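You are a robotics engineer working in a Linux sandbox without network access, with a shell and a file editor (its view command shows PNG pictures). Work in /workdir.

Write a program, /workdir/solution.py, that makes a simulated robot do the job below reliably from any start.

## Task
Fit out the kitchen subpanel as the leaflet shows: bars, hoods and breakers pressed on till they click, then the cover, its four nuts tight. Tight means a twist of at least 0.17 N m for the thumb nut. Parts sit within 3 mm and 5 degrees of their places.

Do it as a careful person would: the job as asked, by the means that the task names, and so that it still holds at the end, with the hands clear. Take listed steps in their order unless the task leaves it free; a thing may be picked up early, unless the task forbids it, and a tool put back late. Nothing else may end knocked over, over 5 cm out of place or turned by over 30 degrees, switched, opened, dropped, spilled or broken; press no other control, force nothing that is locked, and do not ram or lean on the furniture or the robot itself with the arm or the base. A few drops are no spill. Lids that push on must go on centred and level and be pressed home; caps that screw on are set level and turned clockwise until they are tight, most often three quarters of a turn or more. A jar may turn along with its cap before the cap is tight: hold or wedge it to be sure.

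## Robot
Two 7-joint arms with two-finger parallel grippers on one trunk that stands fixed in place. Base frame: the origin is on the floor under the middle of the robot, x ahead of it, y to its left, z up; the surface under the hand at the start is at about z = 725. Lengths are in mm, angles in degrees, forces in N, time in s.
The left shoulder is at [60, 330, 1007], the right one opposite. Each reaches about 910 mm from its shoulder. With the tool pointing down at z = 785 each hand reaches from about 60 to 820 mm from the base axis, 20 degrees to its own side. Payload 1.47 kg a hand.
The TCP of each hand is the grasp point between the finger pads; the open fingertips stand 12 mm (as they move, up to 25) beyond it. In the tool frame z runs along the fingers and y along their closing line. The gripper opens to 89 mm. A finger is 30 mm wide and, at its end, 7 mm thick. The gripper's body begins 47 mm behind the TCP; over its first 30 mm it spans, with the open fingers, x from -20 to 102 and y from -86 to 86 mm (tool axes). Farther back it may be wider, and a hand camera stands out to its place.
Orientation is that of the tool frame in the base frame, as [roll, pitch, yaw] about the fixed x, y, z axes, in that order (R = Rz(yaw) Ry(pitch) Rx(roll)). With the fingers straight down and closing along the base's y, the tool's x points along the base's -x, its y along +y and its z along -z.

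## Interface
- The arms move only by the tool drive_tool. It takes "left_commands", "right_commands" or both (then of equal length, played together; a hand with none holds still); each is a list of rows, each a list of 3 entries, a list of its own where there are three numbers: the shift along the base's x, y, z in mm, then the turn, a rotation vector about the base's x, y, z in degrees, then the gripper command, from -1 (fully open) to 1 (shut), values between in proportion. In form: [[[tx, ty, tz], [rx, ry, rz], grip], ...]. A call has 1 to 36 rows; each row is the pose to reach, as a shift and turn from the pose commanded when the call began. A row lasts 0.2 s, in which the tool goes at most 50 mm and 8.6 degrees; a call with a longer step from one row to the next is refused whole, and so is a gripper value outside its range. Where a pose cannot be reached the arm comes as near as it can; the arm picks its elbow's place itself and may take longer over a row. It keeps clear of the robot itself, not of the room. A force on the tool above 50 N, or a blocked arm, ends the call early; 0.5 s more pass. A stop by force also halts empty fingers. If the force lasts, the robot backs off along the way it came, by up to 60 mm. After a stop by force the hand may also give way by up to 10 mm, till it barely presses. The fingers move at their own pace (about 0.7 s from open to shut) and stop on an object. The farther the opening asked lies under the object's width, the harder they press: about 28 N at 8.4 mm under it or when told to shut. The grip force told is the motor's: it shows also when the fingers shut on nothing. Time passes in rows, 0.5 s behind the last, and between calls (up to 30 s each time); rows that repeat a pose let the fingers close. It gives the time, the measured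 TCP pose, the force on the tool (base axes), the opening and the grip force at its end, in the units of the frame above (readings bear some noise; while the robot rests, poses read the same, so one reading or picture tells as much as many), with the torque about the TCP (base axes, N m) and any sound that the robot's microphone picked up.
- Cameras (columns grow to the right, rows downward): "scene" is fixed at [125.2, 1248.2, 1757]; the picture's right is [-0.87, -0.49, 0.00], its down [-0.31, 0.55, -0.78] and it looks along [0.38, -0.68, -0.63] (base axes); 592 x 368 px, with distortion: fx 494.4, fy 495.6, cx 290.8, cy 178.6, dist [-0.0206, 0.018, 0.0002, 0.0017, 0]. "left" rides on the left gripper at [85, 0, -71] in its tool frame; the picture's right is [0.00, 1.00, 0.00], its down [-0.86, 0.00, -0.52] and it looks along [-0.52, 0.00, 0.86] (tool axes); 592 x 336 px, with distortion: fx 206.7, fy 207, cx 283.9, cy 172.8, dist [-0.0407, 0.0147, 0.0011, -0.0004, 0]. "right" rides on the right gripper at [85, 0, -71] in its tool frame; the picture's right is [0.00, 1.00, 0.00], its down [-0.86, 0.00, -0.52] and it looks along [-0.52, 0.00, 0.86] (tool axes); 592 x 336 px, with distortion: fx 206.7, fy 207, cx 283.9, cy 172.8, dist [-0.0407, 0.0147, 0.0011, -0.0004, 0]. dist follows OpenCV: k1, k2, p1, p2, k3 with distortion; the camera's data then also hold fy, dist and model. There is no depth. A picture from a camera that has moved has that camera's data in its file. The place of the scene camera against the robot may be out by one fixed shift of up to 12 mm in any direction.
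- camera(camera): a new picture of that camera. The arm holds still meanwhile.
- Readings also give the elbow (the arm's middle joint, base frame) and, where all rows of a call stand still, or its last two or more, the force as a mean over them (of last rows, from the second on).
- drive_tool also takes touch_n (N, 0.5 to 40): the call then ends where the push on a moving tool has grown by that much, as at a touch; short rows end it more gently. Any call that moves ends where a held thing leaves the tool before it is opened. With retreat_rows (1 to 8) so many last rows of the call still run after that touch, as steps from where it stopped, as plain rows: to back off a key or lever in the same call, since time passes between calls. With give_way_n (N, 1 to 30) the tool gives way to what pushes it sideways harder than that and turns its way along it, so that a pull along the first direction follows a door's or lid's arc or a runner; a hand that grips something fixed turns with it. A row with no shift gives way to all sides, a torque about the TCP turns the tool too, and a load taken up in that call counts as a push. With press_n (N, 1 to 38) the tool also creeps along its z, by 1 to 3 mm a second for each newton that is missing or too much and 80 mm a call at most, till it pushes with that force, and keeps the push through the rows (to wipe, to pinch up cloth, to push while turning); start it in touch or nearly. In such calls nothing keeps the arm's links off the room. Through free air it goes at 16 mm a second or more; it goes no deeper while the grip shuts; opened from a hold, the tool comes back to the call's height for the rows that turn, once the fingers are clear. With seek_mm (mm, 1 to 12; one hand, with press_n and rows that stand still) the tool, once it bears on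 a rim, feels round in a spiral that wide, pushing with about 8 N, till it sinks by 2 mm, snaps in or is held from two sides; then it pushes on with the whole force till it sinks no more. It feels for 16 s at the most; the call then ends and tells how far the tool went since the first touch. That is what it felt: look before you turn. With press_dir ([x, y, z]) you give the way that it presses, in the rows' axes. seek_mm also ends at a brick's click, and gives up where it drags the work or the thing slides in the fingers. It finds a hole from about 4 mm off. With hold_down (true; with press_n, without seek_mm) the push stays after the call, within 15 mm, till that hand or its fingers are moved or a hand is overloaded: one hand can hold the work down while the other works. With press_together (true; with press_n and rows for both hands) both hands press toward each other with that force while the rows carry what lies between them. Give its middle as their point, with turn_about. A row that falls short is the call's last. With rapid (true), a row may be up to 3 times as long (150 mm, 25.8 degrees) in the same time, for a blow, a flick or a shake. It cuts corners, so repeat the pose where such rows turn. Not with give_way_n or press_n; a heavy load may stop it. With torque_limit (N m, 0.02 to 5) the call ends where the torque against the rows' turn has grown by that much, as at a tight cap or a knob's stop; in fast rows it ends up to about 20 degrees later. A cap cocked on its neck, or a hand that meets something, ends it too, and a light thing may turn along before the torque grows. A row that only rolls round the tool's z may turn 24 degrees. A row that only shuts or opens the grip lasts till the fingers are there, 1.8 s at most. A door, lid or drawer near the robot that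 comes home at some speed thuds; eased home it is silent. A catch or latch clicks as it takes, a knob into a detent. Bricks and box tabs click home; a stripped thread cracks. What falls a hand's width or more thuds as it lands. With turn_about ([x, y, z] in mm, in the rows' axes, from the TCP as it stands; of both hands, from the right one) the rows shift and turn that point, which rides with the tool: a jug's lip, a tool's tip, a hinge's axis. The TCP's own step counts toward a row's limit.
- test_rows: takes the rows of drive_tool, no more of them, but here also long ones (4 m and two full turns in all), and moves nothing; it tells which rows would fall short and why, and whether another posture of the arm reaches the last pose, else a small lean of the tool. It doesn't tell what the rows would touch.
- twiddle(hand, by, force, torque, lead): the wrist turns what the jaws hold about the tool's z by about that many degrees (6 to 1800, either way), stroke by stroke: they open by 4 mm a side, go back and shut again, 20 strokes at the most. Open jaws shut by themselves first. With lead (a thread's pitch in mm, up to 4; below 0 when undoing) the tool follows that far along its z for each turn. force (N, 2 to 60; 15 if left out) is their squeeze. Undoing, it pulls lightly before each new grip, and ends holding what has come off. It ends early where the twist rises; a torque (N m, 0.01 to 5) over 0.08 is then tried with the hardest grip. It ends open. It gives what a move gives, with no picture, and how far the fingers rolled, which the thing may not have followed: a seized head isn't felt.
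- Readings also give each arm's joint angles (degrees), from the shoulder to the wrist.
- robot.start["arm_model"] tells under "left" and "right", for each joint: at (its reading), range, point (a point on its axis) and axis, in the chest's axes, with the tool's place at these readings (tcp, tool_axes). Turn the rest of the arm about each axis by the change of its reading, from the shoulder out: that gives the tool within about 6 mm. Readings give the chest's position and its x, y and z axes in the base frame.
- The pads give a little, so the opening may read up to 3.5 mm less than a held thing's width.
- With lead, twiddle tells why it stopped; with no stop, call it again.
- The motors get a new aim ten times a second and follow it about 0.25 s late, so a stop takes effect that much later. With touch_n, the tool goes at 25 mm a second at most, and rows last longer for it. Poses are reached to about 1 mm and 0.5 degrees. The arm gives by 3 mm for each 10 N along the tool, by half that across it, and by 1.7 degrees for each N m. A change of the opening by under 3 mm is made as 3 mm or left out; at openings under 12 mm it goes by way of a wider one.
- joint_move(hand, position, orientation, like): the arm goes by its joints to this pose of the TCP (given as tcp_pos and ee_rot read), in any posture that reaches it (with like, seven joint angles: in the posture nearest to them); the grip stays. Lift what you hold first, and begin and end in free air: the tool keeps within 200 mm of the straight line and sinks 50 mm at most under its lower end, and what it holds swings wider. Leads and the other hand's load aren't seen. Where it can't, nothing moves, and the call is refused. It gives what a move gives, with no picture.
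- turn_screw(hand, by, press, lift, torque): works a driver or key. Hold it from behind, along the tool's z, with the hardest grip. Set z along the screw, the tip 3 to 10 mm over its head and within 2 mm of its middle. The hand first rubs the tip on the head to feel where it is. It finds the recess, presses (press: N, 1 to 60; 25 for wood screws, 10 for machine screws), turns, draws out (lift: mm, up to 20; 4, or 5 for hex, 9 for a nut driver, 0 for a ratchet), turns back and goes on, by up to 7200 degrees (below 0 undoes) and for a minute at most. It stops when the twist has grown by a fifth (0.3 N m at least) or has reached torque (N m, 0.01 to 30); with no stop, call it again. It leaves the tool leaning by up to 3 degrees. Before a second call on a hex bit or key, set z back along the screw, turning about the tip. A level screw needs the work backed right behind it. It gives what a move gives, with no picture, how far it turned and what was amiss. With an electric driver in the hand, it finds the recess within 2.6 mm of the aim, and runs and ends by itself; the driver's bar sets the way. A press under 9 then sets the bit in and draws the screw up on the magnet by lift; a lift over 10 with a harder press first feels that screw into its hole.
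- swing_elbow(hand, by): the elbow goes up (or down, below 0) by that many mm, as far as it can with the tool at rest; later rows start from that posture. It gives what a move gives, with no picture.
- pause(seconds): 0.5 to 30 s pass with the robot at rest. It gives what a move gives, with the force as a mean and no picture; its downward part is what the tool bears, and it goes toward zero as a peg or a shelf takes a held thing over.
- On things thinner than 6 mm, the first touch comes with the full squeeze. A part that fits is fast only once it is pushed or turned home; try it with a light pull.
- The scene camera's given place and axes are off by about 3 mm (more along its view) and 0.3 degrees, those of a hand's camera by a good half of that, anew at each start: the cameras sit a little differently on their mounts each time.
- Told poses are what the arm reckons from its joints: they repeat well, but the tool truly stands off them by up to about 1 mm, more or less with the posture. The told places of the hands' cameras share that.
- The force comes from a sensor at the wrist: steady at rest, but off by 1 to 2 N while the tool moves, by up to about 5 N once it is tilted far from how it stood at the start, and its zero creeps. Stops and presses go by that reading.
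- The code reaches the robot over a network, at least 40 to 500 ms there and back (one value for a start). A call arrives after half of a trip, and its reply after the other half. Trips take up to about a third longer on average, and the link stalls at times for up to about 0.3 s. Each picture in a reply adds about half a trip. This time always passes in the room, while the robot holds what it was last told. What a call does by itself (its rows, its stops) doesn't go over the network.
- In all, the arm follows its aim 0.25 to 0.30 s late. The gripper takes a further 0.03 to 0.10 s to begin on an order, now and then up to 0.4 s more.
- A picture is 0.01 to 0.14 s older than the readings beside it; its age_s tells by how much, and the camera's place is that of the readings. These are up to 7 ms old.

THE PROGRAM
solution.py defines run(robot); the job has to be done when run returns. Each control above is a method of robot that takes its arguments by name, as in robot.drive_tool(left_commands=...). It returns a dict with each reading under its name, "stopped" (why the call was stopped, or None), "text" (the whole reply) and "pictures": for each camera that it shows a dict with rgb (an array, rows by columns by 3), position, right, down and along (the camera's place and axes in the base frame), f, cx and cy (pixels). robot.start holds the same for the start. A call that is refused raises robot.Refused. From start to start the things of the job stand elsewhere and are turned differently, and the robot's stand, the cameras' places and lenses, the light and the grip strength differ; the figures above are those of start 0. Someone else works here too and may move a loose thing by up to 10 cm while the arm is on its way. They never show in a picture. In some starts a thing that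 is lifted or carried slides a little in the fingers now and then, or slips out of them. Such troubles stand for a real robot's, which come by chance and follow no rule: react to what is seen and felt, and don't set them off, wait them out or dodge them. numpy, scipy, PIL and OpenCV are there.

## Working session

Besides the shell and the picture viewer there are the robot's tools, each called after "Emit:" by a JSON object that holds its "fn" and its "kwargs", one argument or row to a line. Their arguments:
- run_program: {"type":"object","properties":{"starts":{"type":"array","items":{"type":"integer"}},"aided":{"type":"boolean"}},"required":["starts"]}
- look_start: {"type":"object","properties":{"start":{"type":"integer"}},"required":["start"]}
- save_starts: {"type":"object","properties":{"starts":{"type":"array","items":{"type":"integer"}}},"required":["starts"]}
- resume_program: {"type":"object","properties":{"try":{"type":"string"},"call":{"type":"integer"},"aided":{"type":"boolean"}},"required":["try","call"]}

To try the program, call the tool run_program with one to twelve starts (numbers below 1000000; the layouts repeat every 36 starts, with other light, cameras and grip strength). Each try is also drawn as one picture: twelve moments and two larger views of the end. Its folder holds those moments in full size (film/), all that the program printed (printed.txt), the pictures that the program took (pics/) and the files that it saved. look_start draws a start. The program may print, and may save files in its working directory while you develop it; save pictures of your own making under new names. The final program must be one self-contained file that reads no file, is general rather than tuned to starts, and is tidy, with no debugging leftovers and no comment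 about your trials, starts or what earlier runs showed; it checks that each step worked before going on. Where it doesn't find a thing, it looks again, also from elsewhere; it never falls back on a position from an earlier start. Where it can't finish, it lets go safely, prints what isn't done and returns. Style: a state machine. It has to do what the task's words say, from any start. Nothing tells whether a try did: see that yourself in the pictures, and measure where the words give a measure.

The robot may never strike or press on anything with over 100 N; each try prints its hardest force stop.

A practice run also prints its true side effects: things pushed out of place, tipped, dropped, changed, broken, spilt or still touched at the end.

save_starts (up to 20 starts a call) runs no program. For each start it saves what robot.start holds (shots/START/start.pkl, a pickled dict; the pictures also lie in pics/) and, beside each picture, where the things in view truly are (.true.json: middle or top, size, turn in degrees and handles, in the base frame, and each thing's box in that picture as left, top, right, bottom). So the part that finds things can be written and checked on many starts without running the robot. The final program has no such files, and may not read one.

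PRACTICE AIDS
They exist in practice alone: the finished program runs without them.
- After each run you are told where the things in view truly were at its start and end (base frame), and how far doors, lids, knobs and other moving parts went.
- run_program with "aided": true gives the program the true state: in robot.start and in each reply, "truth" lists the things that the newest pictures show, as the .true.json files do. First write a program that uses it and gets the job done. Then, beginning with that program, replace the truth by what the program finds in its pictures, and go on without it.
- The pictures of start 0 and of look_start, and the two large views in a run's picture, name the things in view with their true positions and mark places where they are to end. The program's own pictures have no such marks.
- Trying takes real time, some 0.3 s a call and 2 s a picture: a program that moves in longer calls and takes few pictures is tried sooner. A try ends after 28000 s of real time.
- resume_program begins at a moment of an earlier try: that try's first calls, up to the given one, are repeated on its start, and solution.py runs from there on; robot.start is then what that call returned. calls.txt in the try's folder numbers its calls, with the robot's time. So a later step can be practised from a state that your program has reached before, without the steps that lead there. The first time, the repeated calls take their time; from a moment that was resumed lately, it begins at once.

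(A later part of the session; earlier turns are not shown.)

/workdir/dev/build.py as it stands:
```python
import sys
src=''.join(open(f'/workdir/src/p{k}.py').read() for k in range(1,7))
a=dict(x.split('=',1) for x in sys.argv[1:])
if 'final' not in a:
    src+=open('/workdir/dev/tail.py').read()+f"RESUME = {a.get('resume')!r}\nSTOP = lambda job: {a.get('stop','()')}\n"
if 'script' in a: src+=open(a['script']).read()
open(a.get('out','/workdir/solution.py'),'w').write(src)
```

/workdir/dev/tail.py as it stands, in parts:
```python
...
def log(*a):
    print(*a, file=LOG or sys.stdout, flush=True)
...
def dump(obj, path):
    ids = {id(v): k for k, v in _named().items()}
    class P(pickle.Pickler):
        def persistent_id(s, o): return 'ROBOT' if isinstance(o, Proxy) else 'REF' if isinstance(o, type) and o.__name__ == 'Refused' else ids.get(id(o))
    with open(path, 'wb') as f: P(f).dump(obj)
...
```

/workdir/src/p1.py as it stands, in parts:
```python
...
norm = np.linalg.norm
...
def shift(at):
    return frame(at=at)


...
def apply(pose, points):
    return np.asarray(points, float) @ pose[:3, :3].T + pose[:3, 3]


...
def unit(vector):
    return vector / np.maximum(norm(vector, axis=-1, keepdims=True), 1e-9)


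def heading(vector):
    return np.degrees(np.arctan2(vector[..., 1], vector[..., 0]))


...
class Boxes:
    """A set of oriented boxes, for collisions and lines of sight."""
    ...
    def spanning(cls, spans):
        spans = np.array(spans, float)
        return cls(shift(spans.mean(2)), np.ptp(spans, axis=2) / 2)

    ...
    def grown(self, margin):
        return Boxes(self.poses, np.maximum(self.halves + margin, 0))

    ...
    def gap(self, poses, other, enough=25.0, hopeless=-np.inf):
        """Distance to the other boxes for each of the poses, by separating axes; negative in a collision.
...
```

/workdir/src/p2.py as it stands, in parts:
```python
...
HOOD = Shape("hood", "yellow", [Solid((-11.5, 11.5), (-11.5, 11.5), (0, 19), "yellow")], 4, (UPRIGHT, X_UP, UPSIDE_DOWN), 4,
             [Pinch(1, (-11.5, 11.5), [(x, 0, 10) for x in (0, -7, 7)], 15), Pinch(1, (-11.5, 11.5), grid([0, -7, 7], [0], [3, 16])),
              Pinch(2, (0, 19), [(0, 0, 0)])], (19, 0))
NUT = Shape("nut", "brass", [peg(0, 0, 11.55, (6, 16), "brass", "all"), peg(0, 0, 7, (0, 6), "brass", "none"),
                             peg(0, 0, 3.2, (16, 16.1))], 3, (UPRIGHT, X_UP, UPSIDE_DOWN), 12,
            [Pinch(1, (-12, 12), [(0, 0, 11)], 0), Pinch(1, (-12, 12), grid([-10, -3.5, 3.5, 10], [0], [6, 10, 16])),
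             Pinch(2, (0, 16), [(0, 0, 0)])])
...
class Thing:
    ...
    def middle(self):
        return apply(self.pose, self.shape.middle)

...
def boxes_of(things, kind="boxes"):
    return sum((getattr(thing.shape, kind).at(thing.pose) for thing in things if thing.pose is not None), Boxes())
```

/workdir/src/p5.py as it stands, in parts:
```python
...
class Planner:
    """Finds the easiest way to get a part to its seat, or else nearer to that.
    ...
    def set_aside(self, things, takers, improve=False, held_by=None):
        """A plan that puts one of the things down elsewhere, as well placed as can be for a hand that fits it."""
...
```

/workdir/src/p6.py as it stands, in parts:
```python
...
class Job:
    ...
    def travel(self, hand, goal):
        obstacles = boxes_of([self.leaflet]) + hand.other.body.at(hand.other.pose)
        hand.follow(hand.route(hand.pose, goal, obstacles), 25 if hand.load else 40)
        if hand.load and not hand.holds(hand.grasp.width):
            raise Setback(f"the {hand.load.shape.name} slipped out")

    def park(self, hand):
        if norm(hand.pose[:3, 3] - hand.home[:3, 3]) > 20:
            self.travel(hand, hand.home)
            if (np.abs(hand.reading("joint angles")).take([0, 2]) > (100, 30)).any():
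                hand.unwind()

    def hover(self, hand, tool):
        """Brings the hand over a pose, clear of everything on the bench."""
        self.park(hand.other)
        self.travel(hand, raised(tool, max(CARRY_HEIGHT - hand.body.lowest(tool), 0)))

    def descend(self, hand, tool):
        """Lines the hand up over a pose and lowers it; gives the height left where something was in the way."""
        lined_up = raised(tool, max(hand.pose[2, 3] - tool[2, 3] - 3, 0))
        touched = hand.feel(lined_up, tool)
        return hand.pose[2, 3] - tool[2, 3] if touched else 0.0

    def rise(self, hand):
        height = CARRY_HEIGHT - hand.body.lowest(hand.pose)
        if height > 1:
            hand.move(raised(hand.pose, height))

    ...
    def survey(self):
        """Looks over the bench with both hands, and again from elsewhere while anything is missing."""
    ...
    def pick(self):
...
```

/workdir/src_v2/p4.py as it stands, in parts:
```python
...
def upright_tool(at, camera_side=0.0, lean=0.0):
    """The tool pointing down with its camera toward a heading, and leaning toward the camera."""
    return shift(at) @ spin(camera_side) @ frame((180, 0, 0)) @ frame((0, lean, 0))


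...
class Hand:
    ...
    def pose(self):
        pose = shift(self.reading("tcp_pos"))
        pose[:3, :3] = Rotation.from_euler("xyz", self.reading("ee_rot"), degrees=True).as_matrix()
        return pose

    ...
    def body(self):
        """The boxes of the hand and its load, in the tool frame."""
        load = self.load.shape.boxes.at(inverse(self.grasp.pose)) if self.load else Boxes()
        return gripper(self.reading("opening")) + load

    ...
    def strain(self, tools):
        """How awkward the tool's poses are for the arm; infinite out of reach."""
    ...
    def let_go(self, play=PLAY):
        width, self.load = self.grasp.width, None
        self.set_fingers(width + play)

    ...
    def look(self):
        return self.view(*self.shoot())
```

View /workdir/v/m.png

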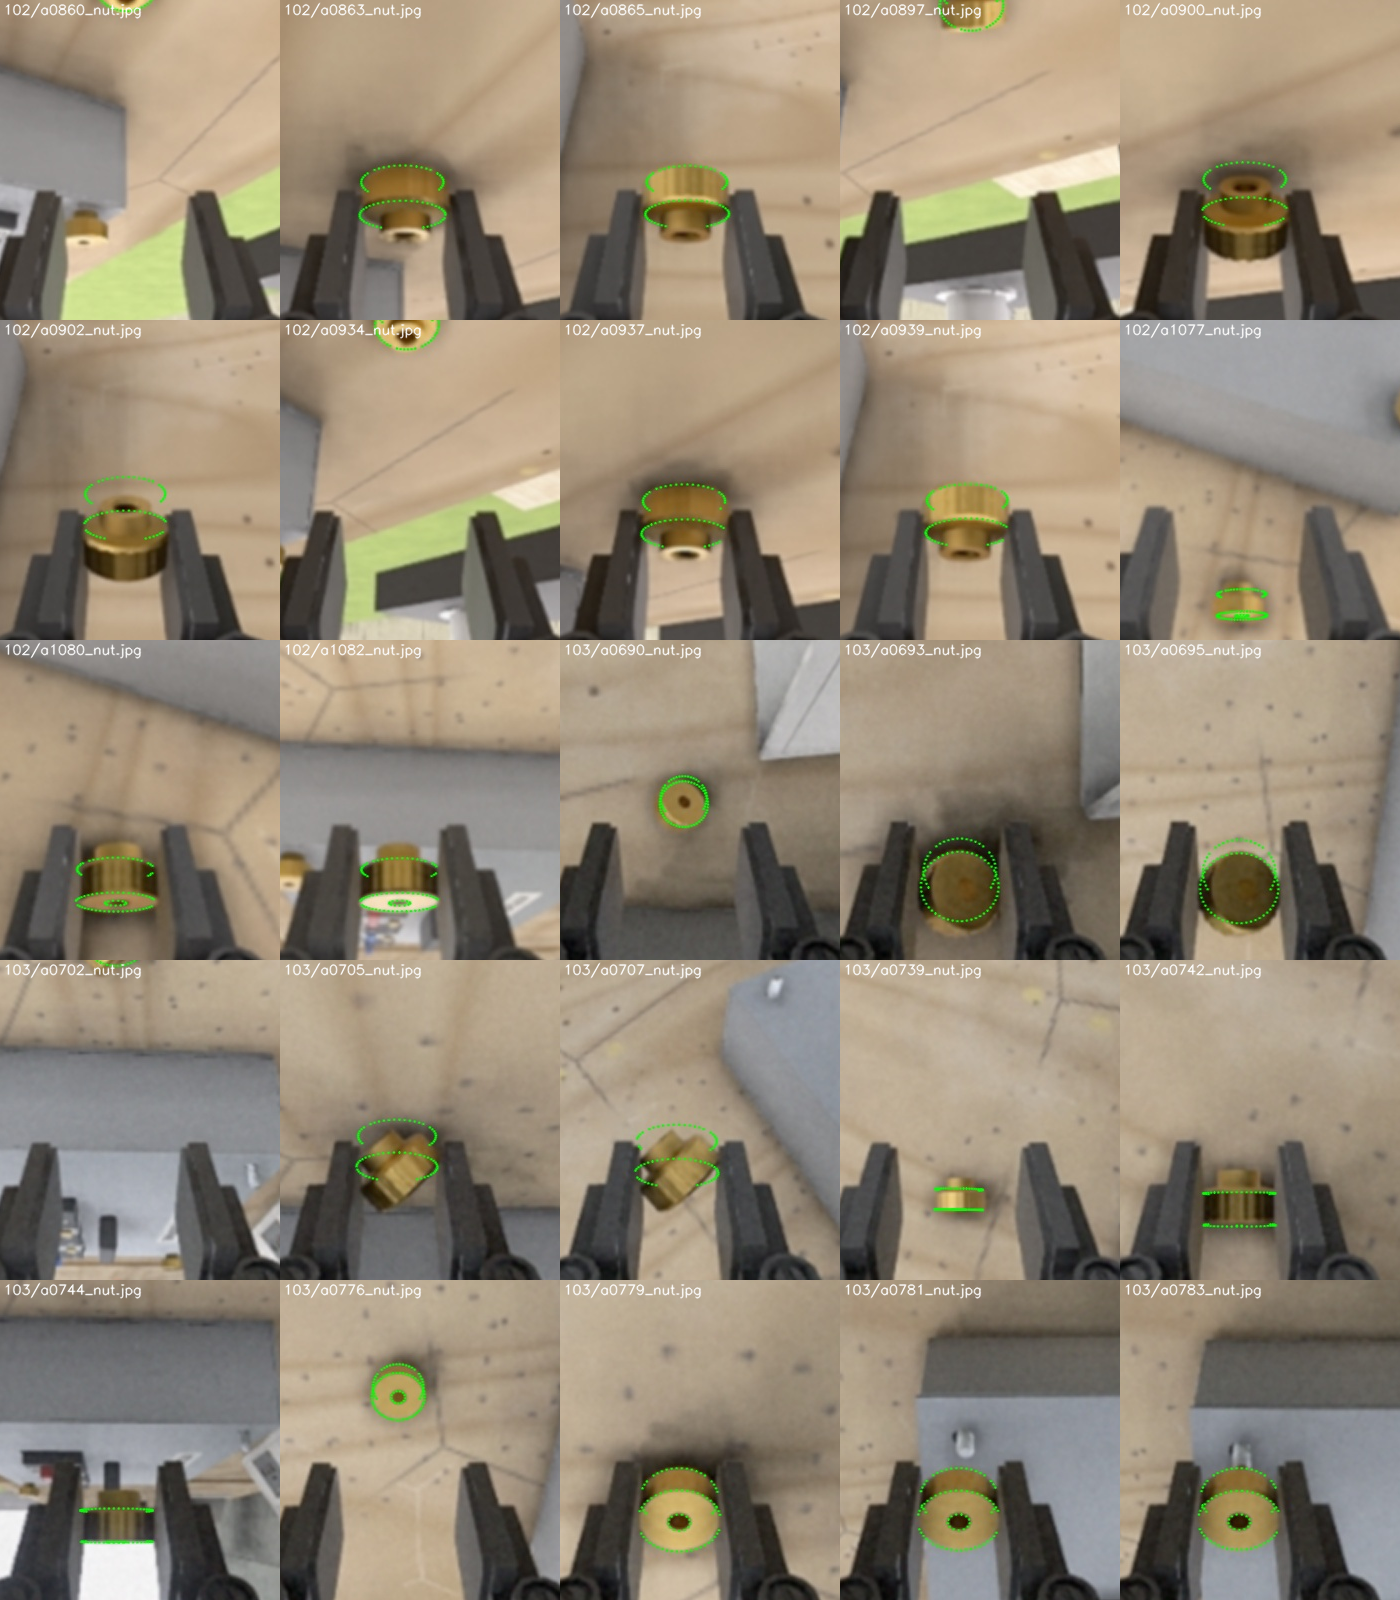

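```bash
cd /workdir; cp -r src src_v3; cat > dev/y5.py <<'E'

def experiment(job, state):
    robot = job.hands[0].robot
    job.survey(); dump((job, 'choose'), 'first.pkl'); log('FIRST', robot.n)
    rng = np.random.default_rng(int(job.panel.pose[0, 3] * 100))
    moved = []
    for thing in [t for t in job.loose if t.shape in (NUT, HOOD) and t.pose is not None]:
        try:
            for hand in job.hands: job.park(hand)
            P = Planner(job); P.lane = boxes_of([job.panel, job.leaflet]).grown(25) + Boxes.spanning([((300, 450), (-900, 900), (700, 800))])
            job.plan = P.set_aside([thing], job.hands)
            if not job.plan or job.pick() != job.put_down: continue
            hand = job.holder; at = apply(job.plan.goal, thing.shape.middle)
            out = heading(at - hand.shoulder)
            tool = upright_tool(at + rng.uniform(35, 50) * Z, out + rng.uniform(-50, 50), rng.choice([-1, 1]) * rng.uniform(42, 55))
            if not np.isfinite(hand.strain(tool)) or hand.body.gap(tool, boxes_of(t for t in job.things if t is not thing))[0] < 5:
                tool = upright_tool(at + 40 * Z, out, 52)
            job.hover(hand, tool)
            if hand.body.gap(tool, boxes_of(t for t in job.things if t is not thing))[0] > 5: job.descend(hand, tool)
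            hand.let_go(); thing.pose = job.plan.goal; job.rise(hand); moved.append(thing)
        except (Setback, job.refusal) as e:
            log('!!', e)
            for hand in job.hands:
                if hand.load: hand.let_go()
                job.rise(hand)
    log('SECOND', robot.n)
    job.survey(); dump((job, 'choose'), 'second.pkl'); log('CLOSE', robot.n)
    for thing in [t for t in job.loose if t.shape in (NUT, HOOD) and t.pose is not None]:
        try:
            hand = min(job.hands, key=lambda h: norm(thing.middle - h.shoulder)); job.park(hand.other)
            out = (thing.middle - hand.shoulder) * (X + Y); log('THING', robot.n, thing.shape.name, thing.middle.tolist())
            for side in (-90, 0, 90):
                at = hand.shoulder * (X + Y) + unit(out) * np.clip(norm(out), 340, 660) + 835 * Z
                job.travel(hand, upright_tool(at, heading(out) + side) @ shift(20 * X)); hand.look()
        except (Setback, job.refusal) as e: log('!!', e)
    return None
E
python3 dev/build.py script=dev/y5.py
```

```text
(no output)
```

Emit:
{"fn": "run_program", "kwargs": {
  "starts": [48,49,50,51,52,53,54,55,56,57,58,59],
  "aided": true
}}

```text
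start 48: the program did not end by itself; ended at 35 s after 24 calls; force stops 0; side effects: none; picture: runs/022_start48/film.png
truly, at the start (base frame, mm): subpanel enclosure middle [663.0, 119.0, 764.0], turned -89.0 degrees; panel cover middle [599.0, 494.0, 739.0], turned -61.0 degrees; neutral bar middle [520.0, 20.0, 734.0], turned -90.0 degrees; ground bar middle [519.0, 240.0, 736.0], turned -98.0 degrees; lug hood middle [596.0, -77.0, 734.0], turned 24.0 degrees; lug hood middle [430.0, -201.0, 734.0], turned 81.0 degrees; double breaker middle [781.0, -224.0, 750.0], turned 95.0 degrees; ground fault breaker middle [507.0, -287.0, 737.0], turned 53.0 degrees; single breaker middle [579.0, -172.0, 737.0], turned 148.0 degrees; single breaker middle [743.0, -379.0, 737.0], turned -86.0 degrees; ground fault breaker middle [680.0, -112.0, 737.0], turned -13.0 degrees; single breaker middle [622.0, -288.0, 737.0], turned -87.0 degrees; single breaker middle [563.0, -381.0, 737.0], turned 81.0 degrees; thumb nut middle [445.0, 178.0, 733.0], turned -138.0 degrees; thumb nut middle [428.0, -33.0, 733.0], turned 96.0 degrees; thumb nut middle [437.0, -150.0, 733.0], turned -26.0 degrees
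truly, at the end (base frame, mm): subpanel enclosure middle [663.0, 119.0, 764.0], turned -89.0 degrees; panel cover middle [599.0, 494.0, 739.0], turned -61.0 degrees; neutral bar middle [520.0, 20.0, 734.0], turned -90.0 degrees; ground bar middle [519.0, 240.0, 736.0], turned -98.0 degrees; lug hood middle [596.0, -77.0, 734.0], turned 24.0 degrees; lug hood middle [430.0, -201.0, 734.0], turned 81.0 degrees; double breaker middle [781.0, -224.0, 750.0], turned 95.0 degrees; ground fault breaker middle [507.0, -287.0, 737.0], turned 53.0 degrees; single breaker middle [579.0, -172.0, 737.0], turned 148.0 degrees; single breaker middle [743.0, -379.0, 737.0], turned -86.0 degrees; ground fault breaker middle [680.0, -112.0, 737.0], turned -13.0 degrees; single breaker middle [622.0, -288.0, 737.0], turned -87.0 degrees; single breaker middle [563.0, -381.0, 737.0], turned 81.0 degrees; thumb nut middle [445.0, 178.0, 733.0], turned -138.0 degrees; thumb nut middle [428.0, -33.0, 733.0], turned 96.0 degrees; thumb nut middle [437.0, -150.0, 733.0], turned -26.0 degrees

start 49: the program ran to its end; ended at 365 s after 164 calls; force stops 0; side effects: none; picture: runs/022_start49/film.png
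truly, at the start (base frame, mm): subpanel enclosure middle [688.0, 121.0, 764.0], turned -90.0 degrees; panel cover middle [611.0, 503.0, 739.0], turned -145.0 degrees; neutral bar middle [534.0, 16.0, 736.0], turned -99.0 degrees; ground bar middle [530.0, 207.0, 736.0], turned -106.0 degrees; lug hood middle [401.0, -76.0, 734.0], turned 92.0 degrees; lug hood middle [544.0, -73.0, 734.0], turned 24.0 degrees; double breaker middle [891.0, -275.0, 750.0], turned -32.0 degrees; ground fault breaker middle [408.0, 3.0, 737.0], turned -113.0 degrees; single breaker middle [582.0, -366.0, 737.0], turned 119.0 degrees; single breaker middle [773.0, -240.0, 737.0], turned 82.0 degrees; ground fault breaker middle [660.0, -107.0, 737.0], turned 65.0 degrees; single breaker middle [464.0, -211.0, 737.0], turned -31.0 degrees; single breaker middle [587.0, -269.0, 737.0], turned -151.0 degrees; thumb nut middle [455.0, 256.0, 733.0], turned 7.0 degrees; thumb nut middle [450.0, 168.0, 733.0], turned 2.0 degrees; thumb nut middle [469.0, -88.0, 733.0], turned 171.0 degrees
truly, at the end (base frame, mm): subpanel enclosure middle [688.0, 121.0, 764.0], turned -90.0 degrees; panel cover middle [611.0, 503.0, 739.0], turned -145.0 degrees; neutral bar middle [534.0, 16.0, 736.0], turned -99.0 degrees; ground bar middle [530.0, 207.0, 736.0], turned -106.0 degrees; lug hood middle [526.0, -350.0, 734.0], turned -97.0 degrees; lug hood middle [612.0, -137.0, 736.0], turned 105.0 degrees; double breaker middle [891.0, -275.0, 750.0], turned -32.0 degrees; ground fault breaker middle [408.0, 3.0, 737.0], turned -113.0 degrees; single breaker middle [582.0, -366.0, 737.0], turned 119.0 degrees; single breaker middle [773.0, -240.0, 737.0], turned 82.0 degrees; ground fault breaker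 middle [660.0, -107.0, 737.0], turned 65.0 degrees; single breaker middle [464.0, -211.0, 737.0], turned -31.0 degrees; single breaker middle [587.0, -269.0, 737.0], turned -151.0 degrees; thumb nut middle [506.0, 124.0, 737.0], turned -52.0 degrees; thumb nut middle [488.0, -78.0, 733.0], turned -55.0 degrees; thumb nut middle [622.0, -174.0, 737.0], turned 116.0 degrees
left: 16 t None real 370

start 50: the program ran to its end; ended at 334 s after 159 calls; force stops 0; side effects: none; picture: runs/022_start50/film.png
truly, at the start (base frame, mm): subpanel enclosure middle [685.0, 222.0, 764.0], turned -93.0 degrees; panel cover middle [605.0, 602.0, 739.0], turned 6.0 degrees; neutral bar middle [471.0, -20.0, 734.0], turned -23.0 degrees; ground bar middle [532.0, 325.0, 734.0], turned -101.0 degrees; lug hood middle [463.0, 322.0, 734.0], turned 133.0 degrees; lug hood middle [458.0, -104.0, 734.0], turned 83.0 degrees; double breaker middle [714.0, -20.0, 750.0], turned 108.0 degrees; ground fault breaker middle [539.0, -124.0, 737.0], turned 58.0 degrees; single breaker middle [595.0, 0.0, 737.0], turned 145.0 degrees; single breaker middle [736.0, -137.0, 737.0], turned -173.0 degrees; ground fault breaker middle [523.0, -305.0, 737.0], turned 68.0 degrees; single breaker middle [642.0, -294.0, 737.0], turned -103.0 degrees; single breaker middle [484.0, 129.0, 737.0], turned 130.0 degrees; thumb nut middle [499.0, 420.0, 733.0], turned -150.0 degrees; thumb nut middle [448.0, 433.0, 733.0], turned -135.0 degrees; thumb nut middle [499.0, 210.0, 733.0], turned 31.0 degrees
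truly, at the end (base frame, mm): subpanel enclosure middle [685.0, 222.0, 764.0], turned -93.0 degrees; panel cover middle [605.0, 602.0, 739.0], turned 6.0 degrees; neutral bar middle [471.0, -20.0, 734.0], turned -23.0 degrees; ground bar middle [532.0, 325.0, 734.0], turned -101.0 degrees; double breaker middle [714.0, -20.0, 750.0], turned 108.0 degrees; ground fault breaker middle [539.0, -124.0, 737.0], turned 58.0 degrees; single breaker middle [595.0, 0.0, 737.0], turned 145.0 degrees; ground fault breaker middle [523.0, -305.0, 737.0], turned 68.0 degrees; single breaker middle [484.0, 129.0, 737.0], turned 130.0 degrees; thumb nut middle [517.0, 415.0, 733.0], turned -147.0 degrees; thumb nut middle [576.0, 454.0, 733.0], turned -134.0 degrees; thumb nut middle [531.0, 212.0, 735.0], turned -15.0 degrees; leaflet middle [948.0, 237.0, 858.0], turned -95.0 degrees
left: 16 t None real 338

start 51: the program ran to its end; ended at 365 s after 149 calls; force stops 0; side effects: none; picture: runs/022_start51/film.png
truly, at the start (base frame, mm): subpanel enclosure middle [739.0, 162.0, 764.0], turned -100.0 degrees; panel cover middle [655.0, 592.0, 739.0], turned 7.0 degrees; neutral bar middle [617.0, -86.0, 734.0], turned 109.0 degrees; ground bar middle [554.0, 210.0, 736.0], turned -82.0 degrees; lug hood middle [619.0, 424.0, 734.0], turned -40.0 degrees; lug hood middle [510.0, 233.0, 734.0], turned 98.0 degrees; double breaker middle [558.0, -311.0, 750.0], turned -168.0 degrees; ground fault breaker middle [509.0, -205.0, 737.0], turned -151.0 degrees; single breaker middle [489.0, -106.0, 737.0], turned 39.0 degrees; single breaker middle [839.0, -67.0, 737.0], turned 35.0 degrees; ground fault breaker middle [729.0, -93.0, 737.0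], turned 7.0 degrees; single breaker middle [675.0, -354.0, 737.0], turned -13.0 degrees; single breaker middle [770.0, -235.0, 737.0], turned 154.0 degrees; thumb nut middle [551.0, 360.0, 733.0], turned 110.0 degrees; thumb nut middle [480.0, 402.0, 733.0], turned -121.0 degrees; thumb nut middle [515.0, 69.0, 733.0], turned -44.0 degrees
truly, at the end (base frame, mm): subpanel enclosure middle [739.0, 162.0, 764.0], turned -100.0 degrees; panel cover middle [655.0, 592.0, 739.0], turned 7.0 degrees; neutral bar middle [617.0, -86.0, 734.0], turned 109.0 degrees; ground bar middle [554.0, 210.0, 736.0], turned -82.0 degrees; lug hood middle [640.0, 420.0, 736.0], turned -83.0 degrees; lug hood middle [486.0, 82.0, 736.0], turned -137.0 degrees; double breaker middle [558.0, -311.0, 750.0], turned -168.0 degrees; ground fault breaker middle [508.0, -205.0, 737.0], turned -154.0 degrees; single breaker middle [489.0, -106.0, 737.0], turned 39.0 degrees; single breaker middle [839.0, -67.0, 737.0], turned 35.0 degrees; ground fault breaker middle [729.0, -93.0, 737.0], turned 7.0 degrees; single breaker middle [675.0, -354.0, 737.0], turned -13.0 degrees; single breaker middle [770.0, -235.0, 737.0], turned 154.0 degrees; thumb nut middle [533.0, 300.0, 733.0], turned 61.0 degrees; thumb nut middle [468.0, 394.0, 735.0], turned -106.0 degrees; thumb nut middle [515.0, 69.0, 733.0], turned -46.0 degrees
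left: 16 t None real 329

start 52: the program ran to its end; ended at 317 s after 156 calls; force stops 0; side effects: none; picture: runs/022_start52/film.png
truly, at the start (base frame, mm): subpanel enclosure middle [676.0, 225.0, 764.0], turned -86.0 degrees; panel cover middle [607.0, 611.0, 739.0], turned 116.0 degrees; neutral bar middle [499.0, 17.0, 734.0], turned 167.0 degrees; ground bar middle [519.0, 302.0, 734.0], turned 111.0 degrees; lug hood middle [504.0, 78.0, 734.0], turned -32.0 degrees; lug hood middle [439.0, -51.0, 734.0], turned 77.0 degrees; double breaker middle [681.0, -278.0, 750.0], turned 12.0 degrees; ground fault breaker middle [618.0, -173.0, 737.0], turned -152.0 degrees; single breaker middle [492.0, -148.0, 737.0], turned 70.0 degrees; single breaker middle [836.0, -45.0, 737.0], turned -119.0 degrees; ground fault breaker middle [650.0, -32.0, 737.0], turned -24.0 degrees; single breaker middle [459.0, -311.0, 737.0], turned 63.0 degrees; single breaker middle [791.0, -175.0, 737.0], turned -63.0 degrees; thumb nut middle [505.0, 385.0, 733.0], turned -174.0 degrees; thumb nut middle [474.0, 207.0, 733.0], turned -156.0 degrees; thumb nut middle [524.0, 225.0, 733.0], turned 77.0 degrees
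truly, at the end (base frame, mm): subpanel enclosure middle [676.0, 225.0, 764.0], turned -86.0 degrees; panel cover middle [607.0, 611.0, 739.0], turned 116.0 degrees; neutral bar middle [499.0, 17.0, 734.0], turned 167.0 degrees; ground bar middle [519.0, 302.0, 734.0], turned 111.0 degrees; lug hood middle [465.0, 103.0, 736.0], turned 84.0 degrees; lug hood middle [584.0, -308.0, 734.0], turned 156.0 degrees; ground fault breaker middle [618.0, -173.0, 737.0], turned -152.0 degrees; single breaker middle [492.0, -148.0, 737.0], turned 70.0 degrees; single breaker middle [836.0, -45.0, 737.0], turned -119.0 degrees; ground fault breaker middle [650.0, -32.0, 737.0], turned -24.0 degrees; single breaker middle [459.0, -311.0, 737.0], turned 63.0 degrees; single breaker middle [791.0, -175.0, 737.0], turned -63.0 degrees; thumb nut middle [422.0, 429.0, 733.0], turned -178.0 degrees; thumb nut middle [509.0, 180.0, 737.0], turned -78.0 degrees; thumb nut middle [461.0, 477.0, 733.0], turned 11.0 degrees; thumb nut middle [556.0, -51.0, 737.0], turned 51.0 degrees
left: 16 t None real 323

start 53: the program ran to its end; ended at 396 s after 156 calls; force stops 0; side effects: none; picture: runs/022_start53/film.png
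truly, at the start (base frame, mm): subpanel enclosure middle [663.0, 191.0, 764.0], turned -92.0 degrees; panel cover middle [639.0, 542.0, 739.0], turned 93.0 degrees; neutral bar middle [481.0, -67.0, 734.0], turned 47.0 degrees; ground bar middle [519.0, 237.0, 736.0], turned -93.0 degrees; lug hood middle [492.0, 386.0, 734.0], turned 40.0 degrees; lug hood middle [518.0, 142.0, 734.0], turned -165.0 degrees; double breaker middle [676.0, -303.0, 750.0], turned 48.0 degrees; ground fault breaker middle [585.0, -135.0, 758.0], turned -94.0 degrees; single breaker middle [546.0, -318.0, 737.0], turned -135.0 degrees; single breaker middle [699.0, -45.0, 737.0], turned 146.0 degrees; ground fault breaker middle [581.0, -64.0, 737.0], turned -57.0 degrees; single breaker middle [795.0, -188.0, 737.0], turned 99.0 degrees; single breaker middle [647.0, -196.0, 737.0], turned -48.0 degrees; thumb nut middle [418.0, 384.0, 733.0], turned 124.0 degrees; thumb nut middle [502.0, 15.0, 733.0], turned -36.0 degrees; thumb nut middle [460.0, 224.0, 733.0], turned -159.0 degrees
truly, at the end (base frame, mm): subpanel enclosure middle [663.0, 191.0, 764.0], turned -92.0 degrees; panel cover middle [639.0, 542.0, 739.0], turned 93.0 degrees; neutral bar middle [481.0, -67.0, 734.0], turned 47.0 degrees; ground bar middle [519.0, 237.0, 736.0], turned -93.0 degrees; lug hood middle [449.0, 381.0, 736.0], turned -163.0 degrees; lug hood middle [514.0, 130.0, 736.0], turned -175.0 degrees; double breaker middle [676.0, -303.0, 750.0], turned 48.0 degrees; ground fault breaker middle [585.0, -135.0, 758.0], turned -94.0 degrees; single breaker middle [546.0, -318.0, 737.0], turned -135.0 degrees; single breaker middle [699.0, -45.0, 737.0], turned 146.0 degrees; ground fault breaker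 middle [581.0, -64.0, 737.0], turned -57.0 degrees; single breaker middle [795.0, -188.0, 737.0], turned 99.0 degrees; single breaker middle [647.0, -196.0, 737.0], turned -48.0 degrees; thumb nut middle [399.0, 428.0, 733.0], turned 10.0 degrees; thumb nut middle [510.0, 68.0, 733.0], turned -38.0 degrees; thumb nut middle [496.0, 318.0, 737.0], turned -97.0 degrees
left: 16 t None real 358

start 54: the program ran to its end; ended at 341 s after 170 calls; force stops 0; side effects: sub nut0 on the floor; picture: runs/022_start54/film.png
truly, at the start (base frame, mm): subpanel enclosure middle [655.0, 110.0, 764.0], turned -90.0 degrees; panel cover middle [583.0, 523.0, 739.0], turned -137.0 degrees; neutral bar middle [537.0, -300.0, 734.0], turned -31.0 degrees; ground bar middle [456.0, 126.0, 734.0], turned -165.0 degrees; lug hood middle [450.0, -97.0, 734.0], turned -139.0 degrees; lug hood middle [505.0, 243.0, 734.0], turned 16.0 degrees; double breaker middle [720.0, -145.0, 750.0], turned -139.0 degrees; ground fault breaker middle [427.0, -251.0, 737.0], turned -128.0 degrees; single breaker middle [511.0, -129.0, 737.0], turned -156.0 degrees; single breaker middle [665.0, -251.0, 737.0], turned 144.0 degrees; ground fault breaker middle [611.0, -121.0, 737.0], turned -42.0 degrees; single breaker middle [727.0, -375.0, 737.0], turned 49.0 degrees; single breaker middle [818.0, -257.0, 737.0], turned 53.0 degrees; thumb nut middle [617.0, 304.0, 733.0], turned 25.0 degrees; thumb nut middle [440.0, 288.0, 733.0], turned -145.0 degrees; thumb nut middle [516.0, 73.0, 733.0], turned -14.0 degrees
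truly, at the end (base frame, mm): subpanel enclosure middle [655.0, 110.0, 764.0], turned -90.0 degrees; panel cover middle [583.0, 523.0, 739.0], turned -137.0 degrees; neutral bar middle [537.0, -300.0, 734.0], turned -31.0 degrees; ground bar middle [456.0, 126.0, 734.0], turned -165.0 degrees; lug hood middle [481.0, -14.0, 736.0], turned -167.0 degrees; lug hood middle [511.0, 181.0, 734.0], turned 15.0 degrees; double breaker middle [720.0, -145.0, 750.0], turned -139.0 degrees; ground fault breaker middle [427.0, -251.0, 737.0], turned -128.0 degrees; single breaker middle [511.0, -129.0, 737.0], turned -156.0 degrees; single breaker middle [665.0, -251.0, 737.0], turned 144.0 degrees; ground fault breaker middle [611.0, -121.0, 737.0], turned -42.0 degrees; single breaker middle [727.0, -375.0, 737.0], turned 49.0 degrees; single breaker middle [818.0, -257.0, 737.0], turned 53.0 degrees; thumb nut middle [507.0, 304.0, 733.0], turned -159.0 degrees; thumb nut middle [679.0, 345.0, 737.0], turned 170.0 degrees; leaflet middle [932.0, 59.0, 858.0], turned -98.0 degrees
left: 16 t None real 367

start 55: the program ran to its end; ended at 366 s after 162 calls; force stops 0; side effects: none; picture: runs/022_start55/film.png
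truly, at the start (base frame, mm): subpanel enclosure middle [732.0, 116.0, 764.0], turned -90.0 degrees; panel cover middle [641.0, 489.0, 739.0], turned -110.0 degrees; neutral bar middle [482.0, -62.0, 734.0], turned 92.0 degrees; ground bar middle [562.0, 239.0, 734.0], turned -148.0 degrees; lug hood middle [577.0, 51.0, 734.0], turned -9.0 degrees; lug hood middle [539.0, -96.0, 734.0], turned 103.0 degrees; double breaker middle [738.0, -182.0, 750.0], turned -57.0 degrees; ground fault breaker middle [771.0, -352.0, 737.0], turned 79.0 degrees; single breaker middle [875.0, -270.0, 737.0], turned -55.0 degrees; single breaker middle [871.0, -120.0, 737.0], turned 38.0 degrees; ground fault breaker middle [579.0, -164.0, 737.0], turned 129.0 degrees; single breaker middle [628.0, -248.0, 758.0], turned -83.0 degrees; single breaker middle [597.0, -363.0, 737.0], turned 108.0 degrees; thumb nut middle [570.0, -15.0, 733.0], turned 78.0 degrees; thumb nut middle [499.0, 117.0, 733.0], turned -127.0 degrees; thumb nut middle [552.0, 95.0, 733.0], turned -9.0 degrees
truly, at the end (base frame, mm): 
left: 16 t None real 352

start 56: the program ran to its end; ended at 340 s after 151 calls; force stops 0; side effects: none; picture: runs/022_start56/film.png
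truly, at the start (base frame, mm): subpanel enclosure middle [685.0, 293.0, 764.0], turned -95.0 degrees; panel cover middle [624.0, 700.0, 739.0], turned 170.0 degrees; neutral bar middle [487.0, 261.0, 734.0], turned 2.0 degrees; ground bar middle [518.0, 461.0, 734.0], turned -132.0 degrees; lug hood middle [592.0, 88.0, 734.0], turned 95.0 degrees; lug hood middle [542.0, 37.0, 734.0], turned 55.0 degrees; double breaker middle [468.0, 115.0, 750.0], turned -23.0 degrees; ground fault breaker middle [623.0, -39.0, 737.0], turned 46.0 degrees; single breaker middle [744.0, -227.0, 737.0], turned 142.0 degrees; single breaker middle [483.0, -96.0, 737.0], turned 91.0 degrees; ground fault breaker middle [459.0, 1.0, 737.0], turned 94.0 degrees; single breaker middle [557.0, -265.0, 737.0], turned 152.0 degrees; single breaker middle [628.0, -125.0, 758.0], turned -74.0 degrees; thumb nut middle [478.0, 529.0, 733.0], turned 97.0 degrees; thumb nut middle [472.0, 334.0, 733.0], turned -175.0 degrees; thumb nut middle [708.0, 42.0, 733.0], turned 131.0 degrees
truly, at the end (base frame, mm): subpanel enclosure middle [685.0, 293.0, 764.0], turned -95.0 degrees; panel cover middle [624.0, 700.0, 739.0], turned 170.0 degrees; neutral bar middle [487.0, 261.0, 734.0], turned 2.0 degrees; ground bar middle [518.0, 461.0, 734.0], turned -132.0 degrees; lug hood middle [519.0, 104.0, 734.0], turned 92.0 degrees; lug hood middle [620.0, 32.0, 734.0], turned 75.0 degrees; double breaker middle [468.0, 115.0, 750.0], turned -23.0 degrees; ground fault breaker middle [623.0, -39.0, 737.0], turned 46.0 degrees; single breaker middle [484.0, -92.0, 737.0], turned 97.0 degrees; ground fault breaker middle [459.0, 1.0, 737.0], turned 94.0 degrees; single breaker middle [557.0,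 -265.0, 737.0], turned 152.0 degrees; single breaker middle [628.0, -125.0, 758.0], turned -74.0 degrees; thumb nut middle [469.0, 523.0, 737.0], turned 130.0 degrees; thumb nut middle [533.0, 346.0, 735.0], turned 162.0 degrees; thumb nut middle [494.0, -169.0, 733.0], turned 21.0 degrees; leaflet middle [940.0, 327.0, 858.0], turned -91.0 degrees
left: 16 t None real 342

start 57: the program ran to its end; ended at 340 s after 160 calls; force stops 0; side effects: none; picture: runs/022_start57/film.png
truly, at the start (base frame, mm): subpanel enclosure middle [674.0, 111.0, 764.0], turned -94.0 degrees; panel cover middle [583.0, 526.0, 739.0], turned -98.0 degrees; neutral bar middle [472.0, 99.0, 734.0], turned 116.0 degrees; ground bar middle [645.0, 322.0, 734.0], turned -2.0 degrees; lug hood middle [474.0, -106.0, 734.0], turned 124.0 degrees; lug hood middle [436.0, -17.0, 734.0], turned 139.0 degrees; double breaker middle [780.0, -338.0, 750.0], turned 46.0 degrees; ground fault breaker middle [506.0, -296.0, 737.0], turned -135.0 degrees; single breaker middle [606.0, -408.0, 737.0], turned -31.0 degrees; single breaker middle [596.0, -169.0, 737.0], turned -115.0 degrees; ground fault breaker middle [492.0, -405.0, 737.0], turned -28.0 degrees; single breaker middle [609.0, -281.0, 737.0], turned 49.0 degrees; single breaker middle [730.0, -153.0, 737.0], turned -161.0 degrees; thumb nut middle [481.0, 309.0, 733.0], turned 136.0 degrees; thumb nut middle [424.0, 238.0, 733.0], turned 66.0 degrees; thumb nut middle [475.0, -182.0, 733.0], turned -137.0 degrees
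truly, at the end (base frame, mm): subpanel enclosure middle [674.0, 111.0, 764.0], turned -94.0 degrees; panel cover middle [583.0, 526.0, 739.0], turned -98.0 degrees; neutral bar middle [472.0, 99.0, 734.0], turned 116.0 degrees; ground bar middle [645.0, 322.0, 734.0], turned -2.0 degrees; lug hood middle [506.0, -110.0, 736.0], turned 163.0 degrees; lug hood middle [463.0, -39.0, 736.0], turned 75.0 degrees; double breaker middle [780.0, -338.0, 750.0], turned 46.0 degrees; ground fault breaker middle [506.0, -296.0, 737.0], turned -135.0 degrees; single breaker middle [606.0, -408.0, 737.0], turned -31.0 degrees; single breaker middle [596.0, -169.0, 737.0], turned -115.0 degrees; ground fault breaker middle [492.0, -405.0, 737.0], turned -28.0 degrees; single breaker middle [609.0, -281.0, 737.0], turned 49.0 degrees; single breaker middle [730.0, -153.0, 737.0], turned -161.0 degrees; thumb nut middle [502.0, 329.0, 733.0], turned -76.0 degrees; thumb nut middle [539.0, 185.0, 737.0], turned -164.0 degrees; thumb nut middle [518.0, -181.0, 735.0], turned -31.0 degrees
left: 16 t None real 343

start 58: the program ran to its end; ended at 329 s after 147 calls; force stops 0; side effects: none; picture: runs/022_start58/film.png
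truly, at the start (base frame, mm): subpanel enclosure middle [683.0, 267.0, 764.0], turned -83.0 degrees; panel cover middle [642.0, 648.0, 739.0], turned 15.0 degrees; neutral bar middle [460.0, 172.0, 736.0], turned -84.0 degrees; ground bar middle [499.0, 330.0, 734.0], turned -89.0 degrees; lug hood middle [523.0, 211.0, 734.0], turned 166.0 degrees; lug hood middle [461.0, 475.0, 734.0], turned -105.0 degrees; double breaker middle [635.0, 28.0, 750.0], turned -127.0 degrees; ground fault breaker middle [576.0, -111.0, 737.0], turned -166.0 degrees; single breaker middle [783.0, -151.0, 737.0], turned 159.0 degrees; single breaker middle [465.0, -110.0, 737.0], turned -172.0 degrees; ground fault breaker middle [446.0, 21.0, 737.0], turned -161.0 degrees; single breaker middle [766.0, -10.0, 737.0], turned 157.0 degrees; single breaker middle [594.0, -244.0, 737.0], turned 154.0 degrees; thumb nut middle [527.0, 463.0, 733.0], turned 28.0 degrees; thumb nut middle [413.0, 384.0, 733.0], turned 80.0 degrees; thumb nut middle [513.0, 122.0, 733.0], turned 35.0 degrees
truly, at the end (base frame, mm): subpanel enclosure middle [683.0, 267.0, 764.0], turned -83.0 degrees; panel cover middle [642.0, 648.0, 739.0], turned 15.0 degrees; neutral bar middle [460.0, 172.0, 736.0], turned -84.0 degrees; ground bar middle [499.0, 330.0, 734.0], turned -89.0 degrees; lug hood middle [532.0, 215.0, 736.0], turned -11.0 degrees; lug hood middle [565.0, 461.0, 736.0], turned -87.0 degrees; double breaker middle [635.0, 28.0, 750.0], turned -127.0 degrees; ground fault breaker middle [576.0, -111.0, 737.0], turned -166.0 degrees; single breaker middle [783.0, -151.0, 737.0], turned 159.0 degrees; single breaker middle [465.0, -110.0, 737.0], turned -172.0 degrees; ground fault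 breaker middle [446.0, 21.0, 737.0], turned -161.0 degrees; single breaker middle [766.0, -10.0, 737.0], turned 157.0 degrees; single breaker middle [594.0, -244.0, 737.0], turned 154.0 degrees; thumb nut middle [527.0, 463.0, 733.0], turned 29.0 degrees; thumb nut middle [515.0, 420.0, 733.0], turned 85.0 degrees; thumb nut middle [576.0, 86.0, 733.0], turned 128.0 degrees
left: 16 t None real 345

start 59: the program ran to its end; ended at 328 s after 162 calls; force stops 0; side effects: none; picture: runs/022_start59/film.png
truly, at the start (base frame, mm): subpanel enclosure middle [696.0, 122.0, 764.0], turned -88.0 degrees; panel cover middle [667.0, 496.0, 739.0], turned -71.0 degrees; neutral bar middle [514.0, 34.0, 736.0], turned -97.0 degrees; ground bar middle [537.0, 201.0, 734.0], turned -75.0 degrees; lug hood middle [508.0, 118.0, 734.0], turned 2.0 degrees; lug hood middle [453.0, 211.0, 734.0], turned -173.0 degrees; double breaker middle [445.0, -150.0, 750.0], turned -153.0 degrees; ground fault breaker middle [506.0, -367.0, 737.0], turned -66.0 degrees; single breaker middle [752.0, -113.0, 737.0], turned 31.0 degrees; single breaker middle [567.0, -240.0, 737.0], turned -71.0 degrees; ground fault breaker middle [605.0, -344.0, 737.0], turned -149.0 degrees; single breaker middle [683.0, -221.0, 737.0], turned 62.0 degrees; single breaker middle [890.0, -308.0, 737.0], turned 136.0 degrees; thumb nut middle [542.0, 276.0, 733.0], turned 56.0 degrees; thumb nut middle [422.0, 57.0, 733.0], turned 154.0 degrees; thumb nut middle [566.0, -104.0, 733.0], turned 68.0 degrees
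truly, at the end (base frame, mm): 
left: 16 t None real 344
```

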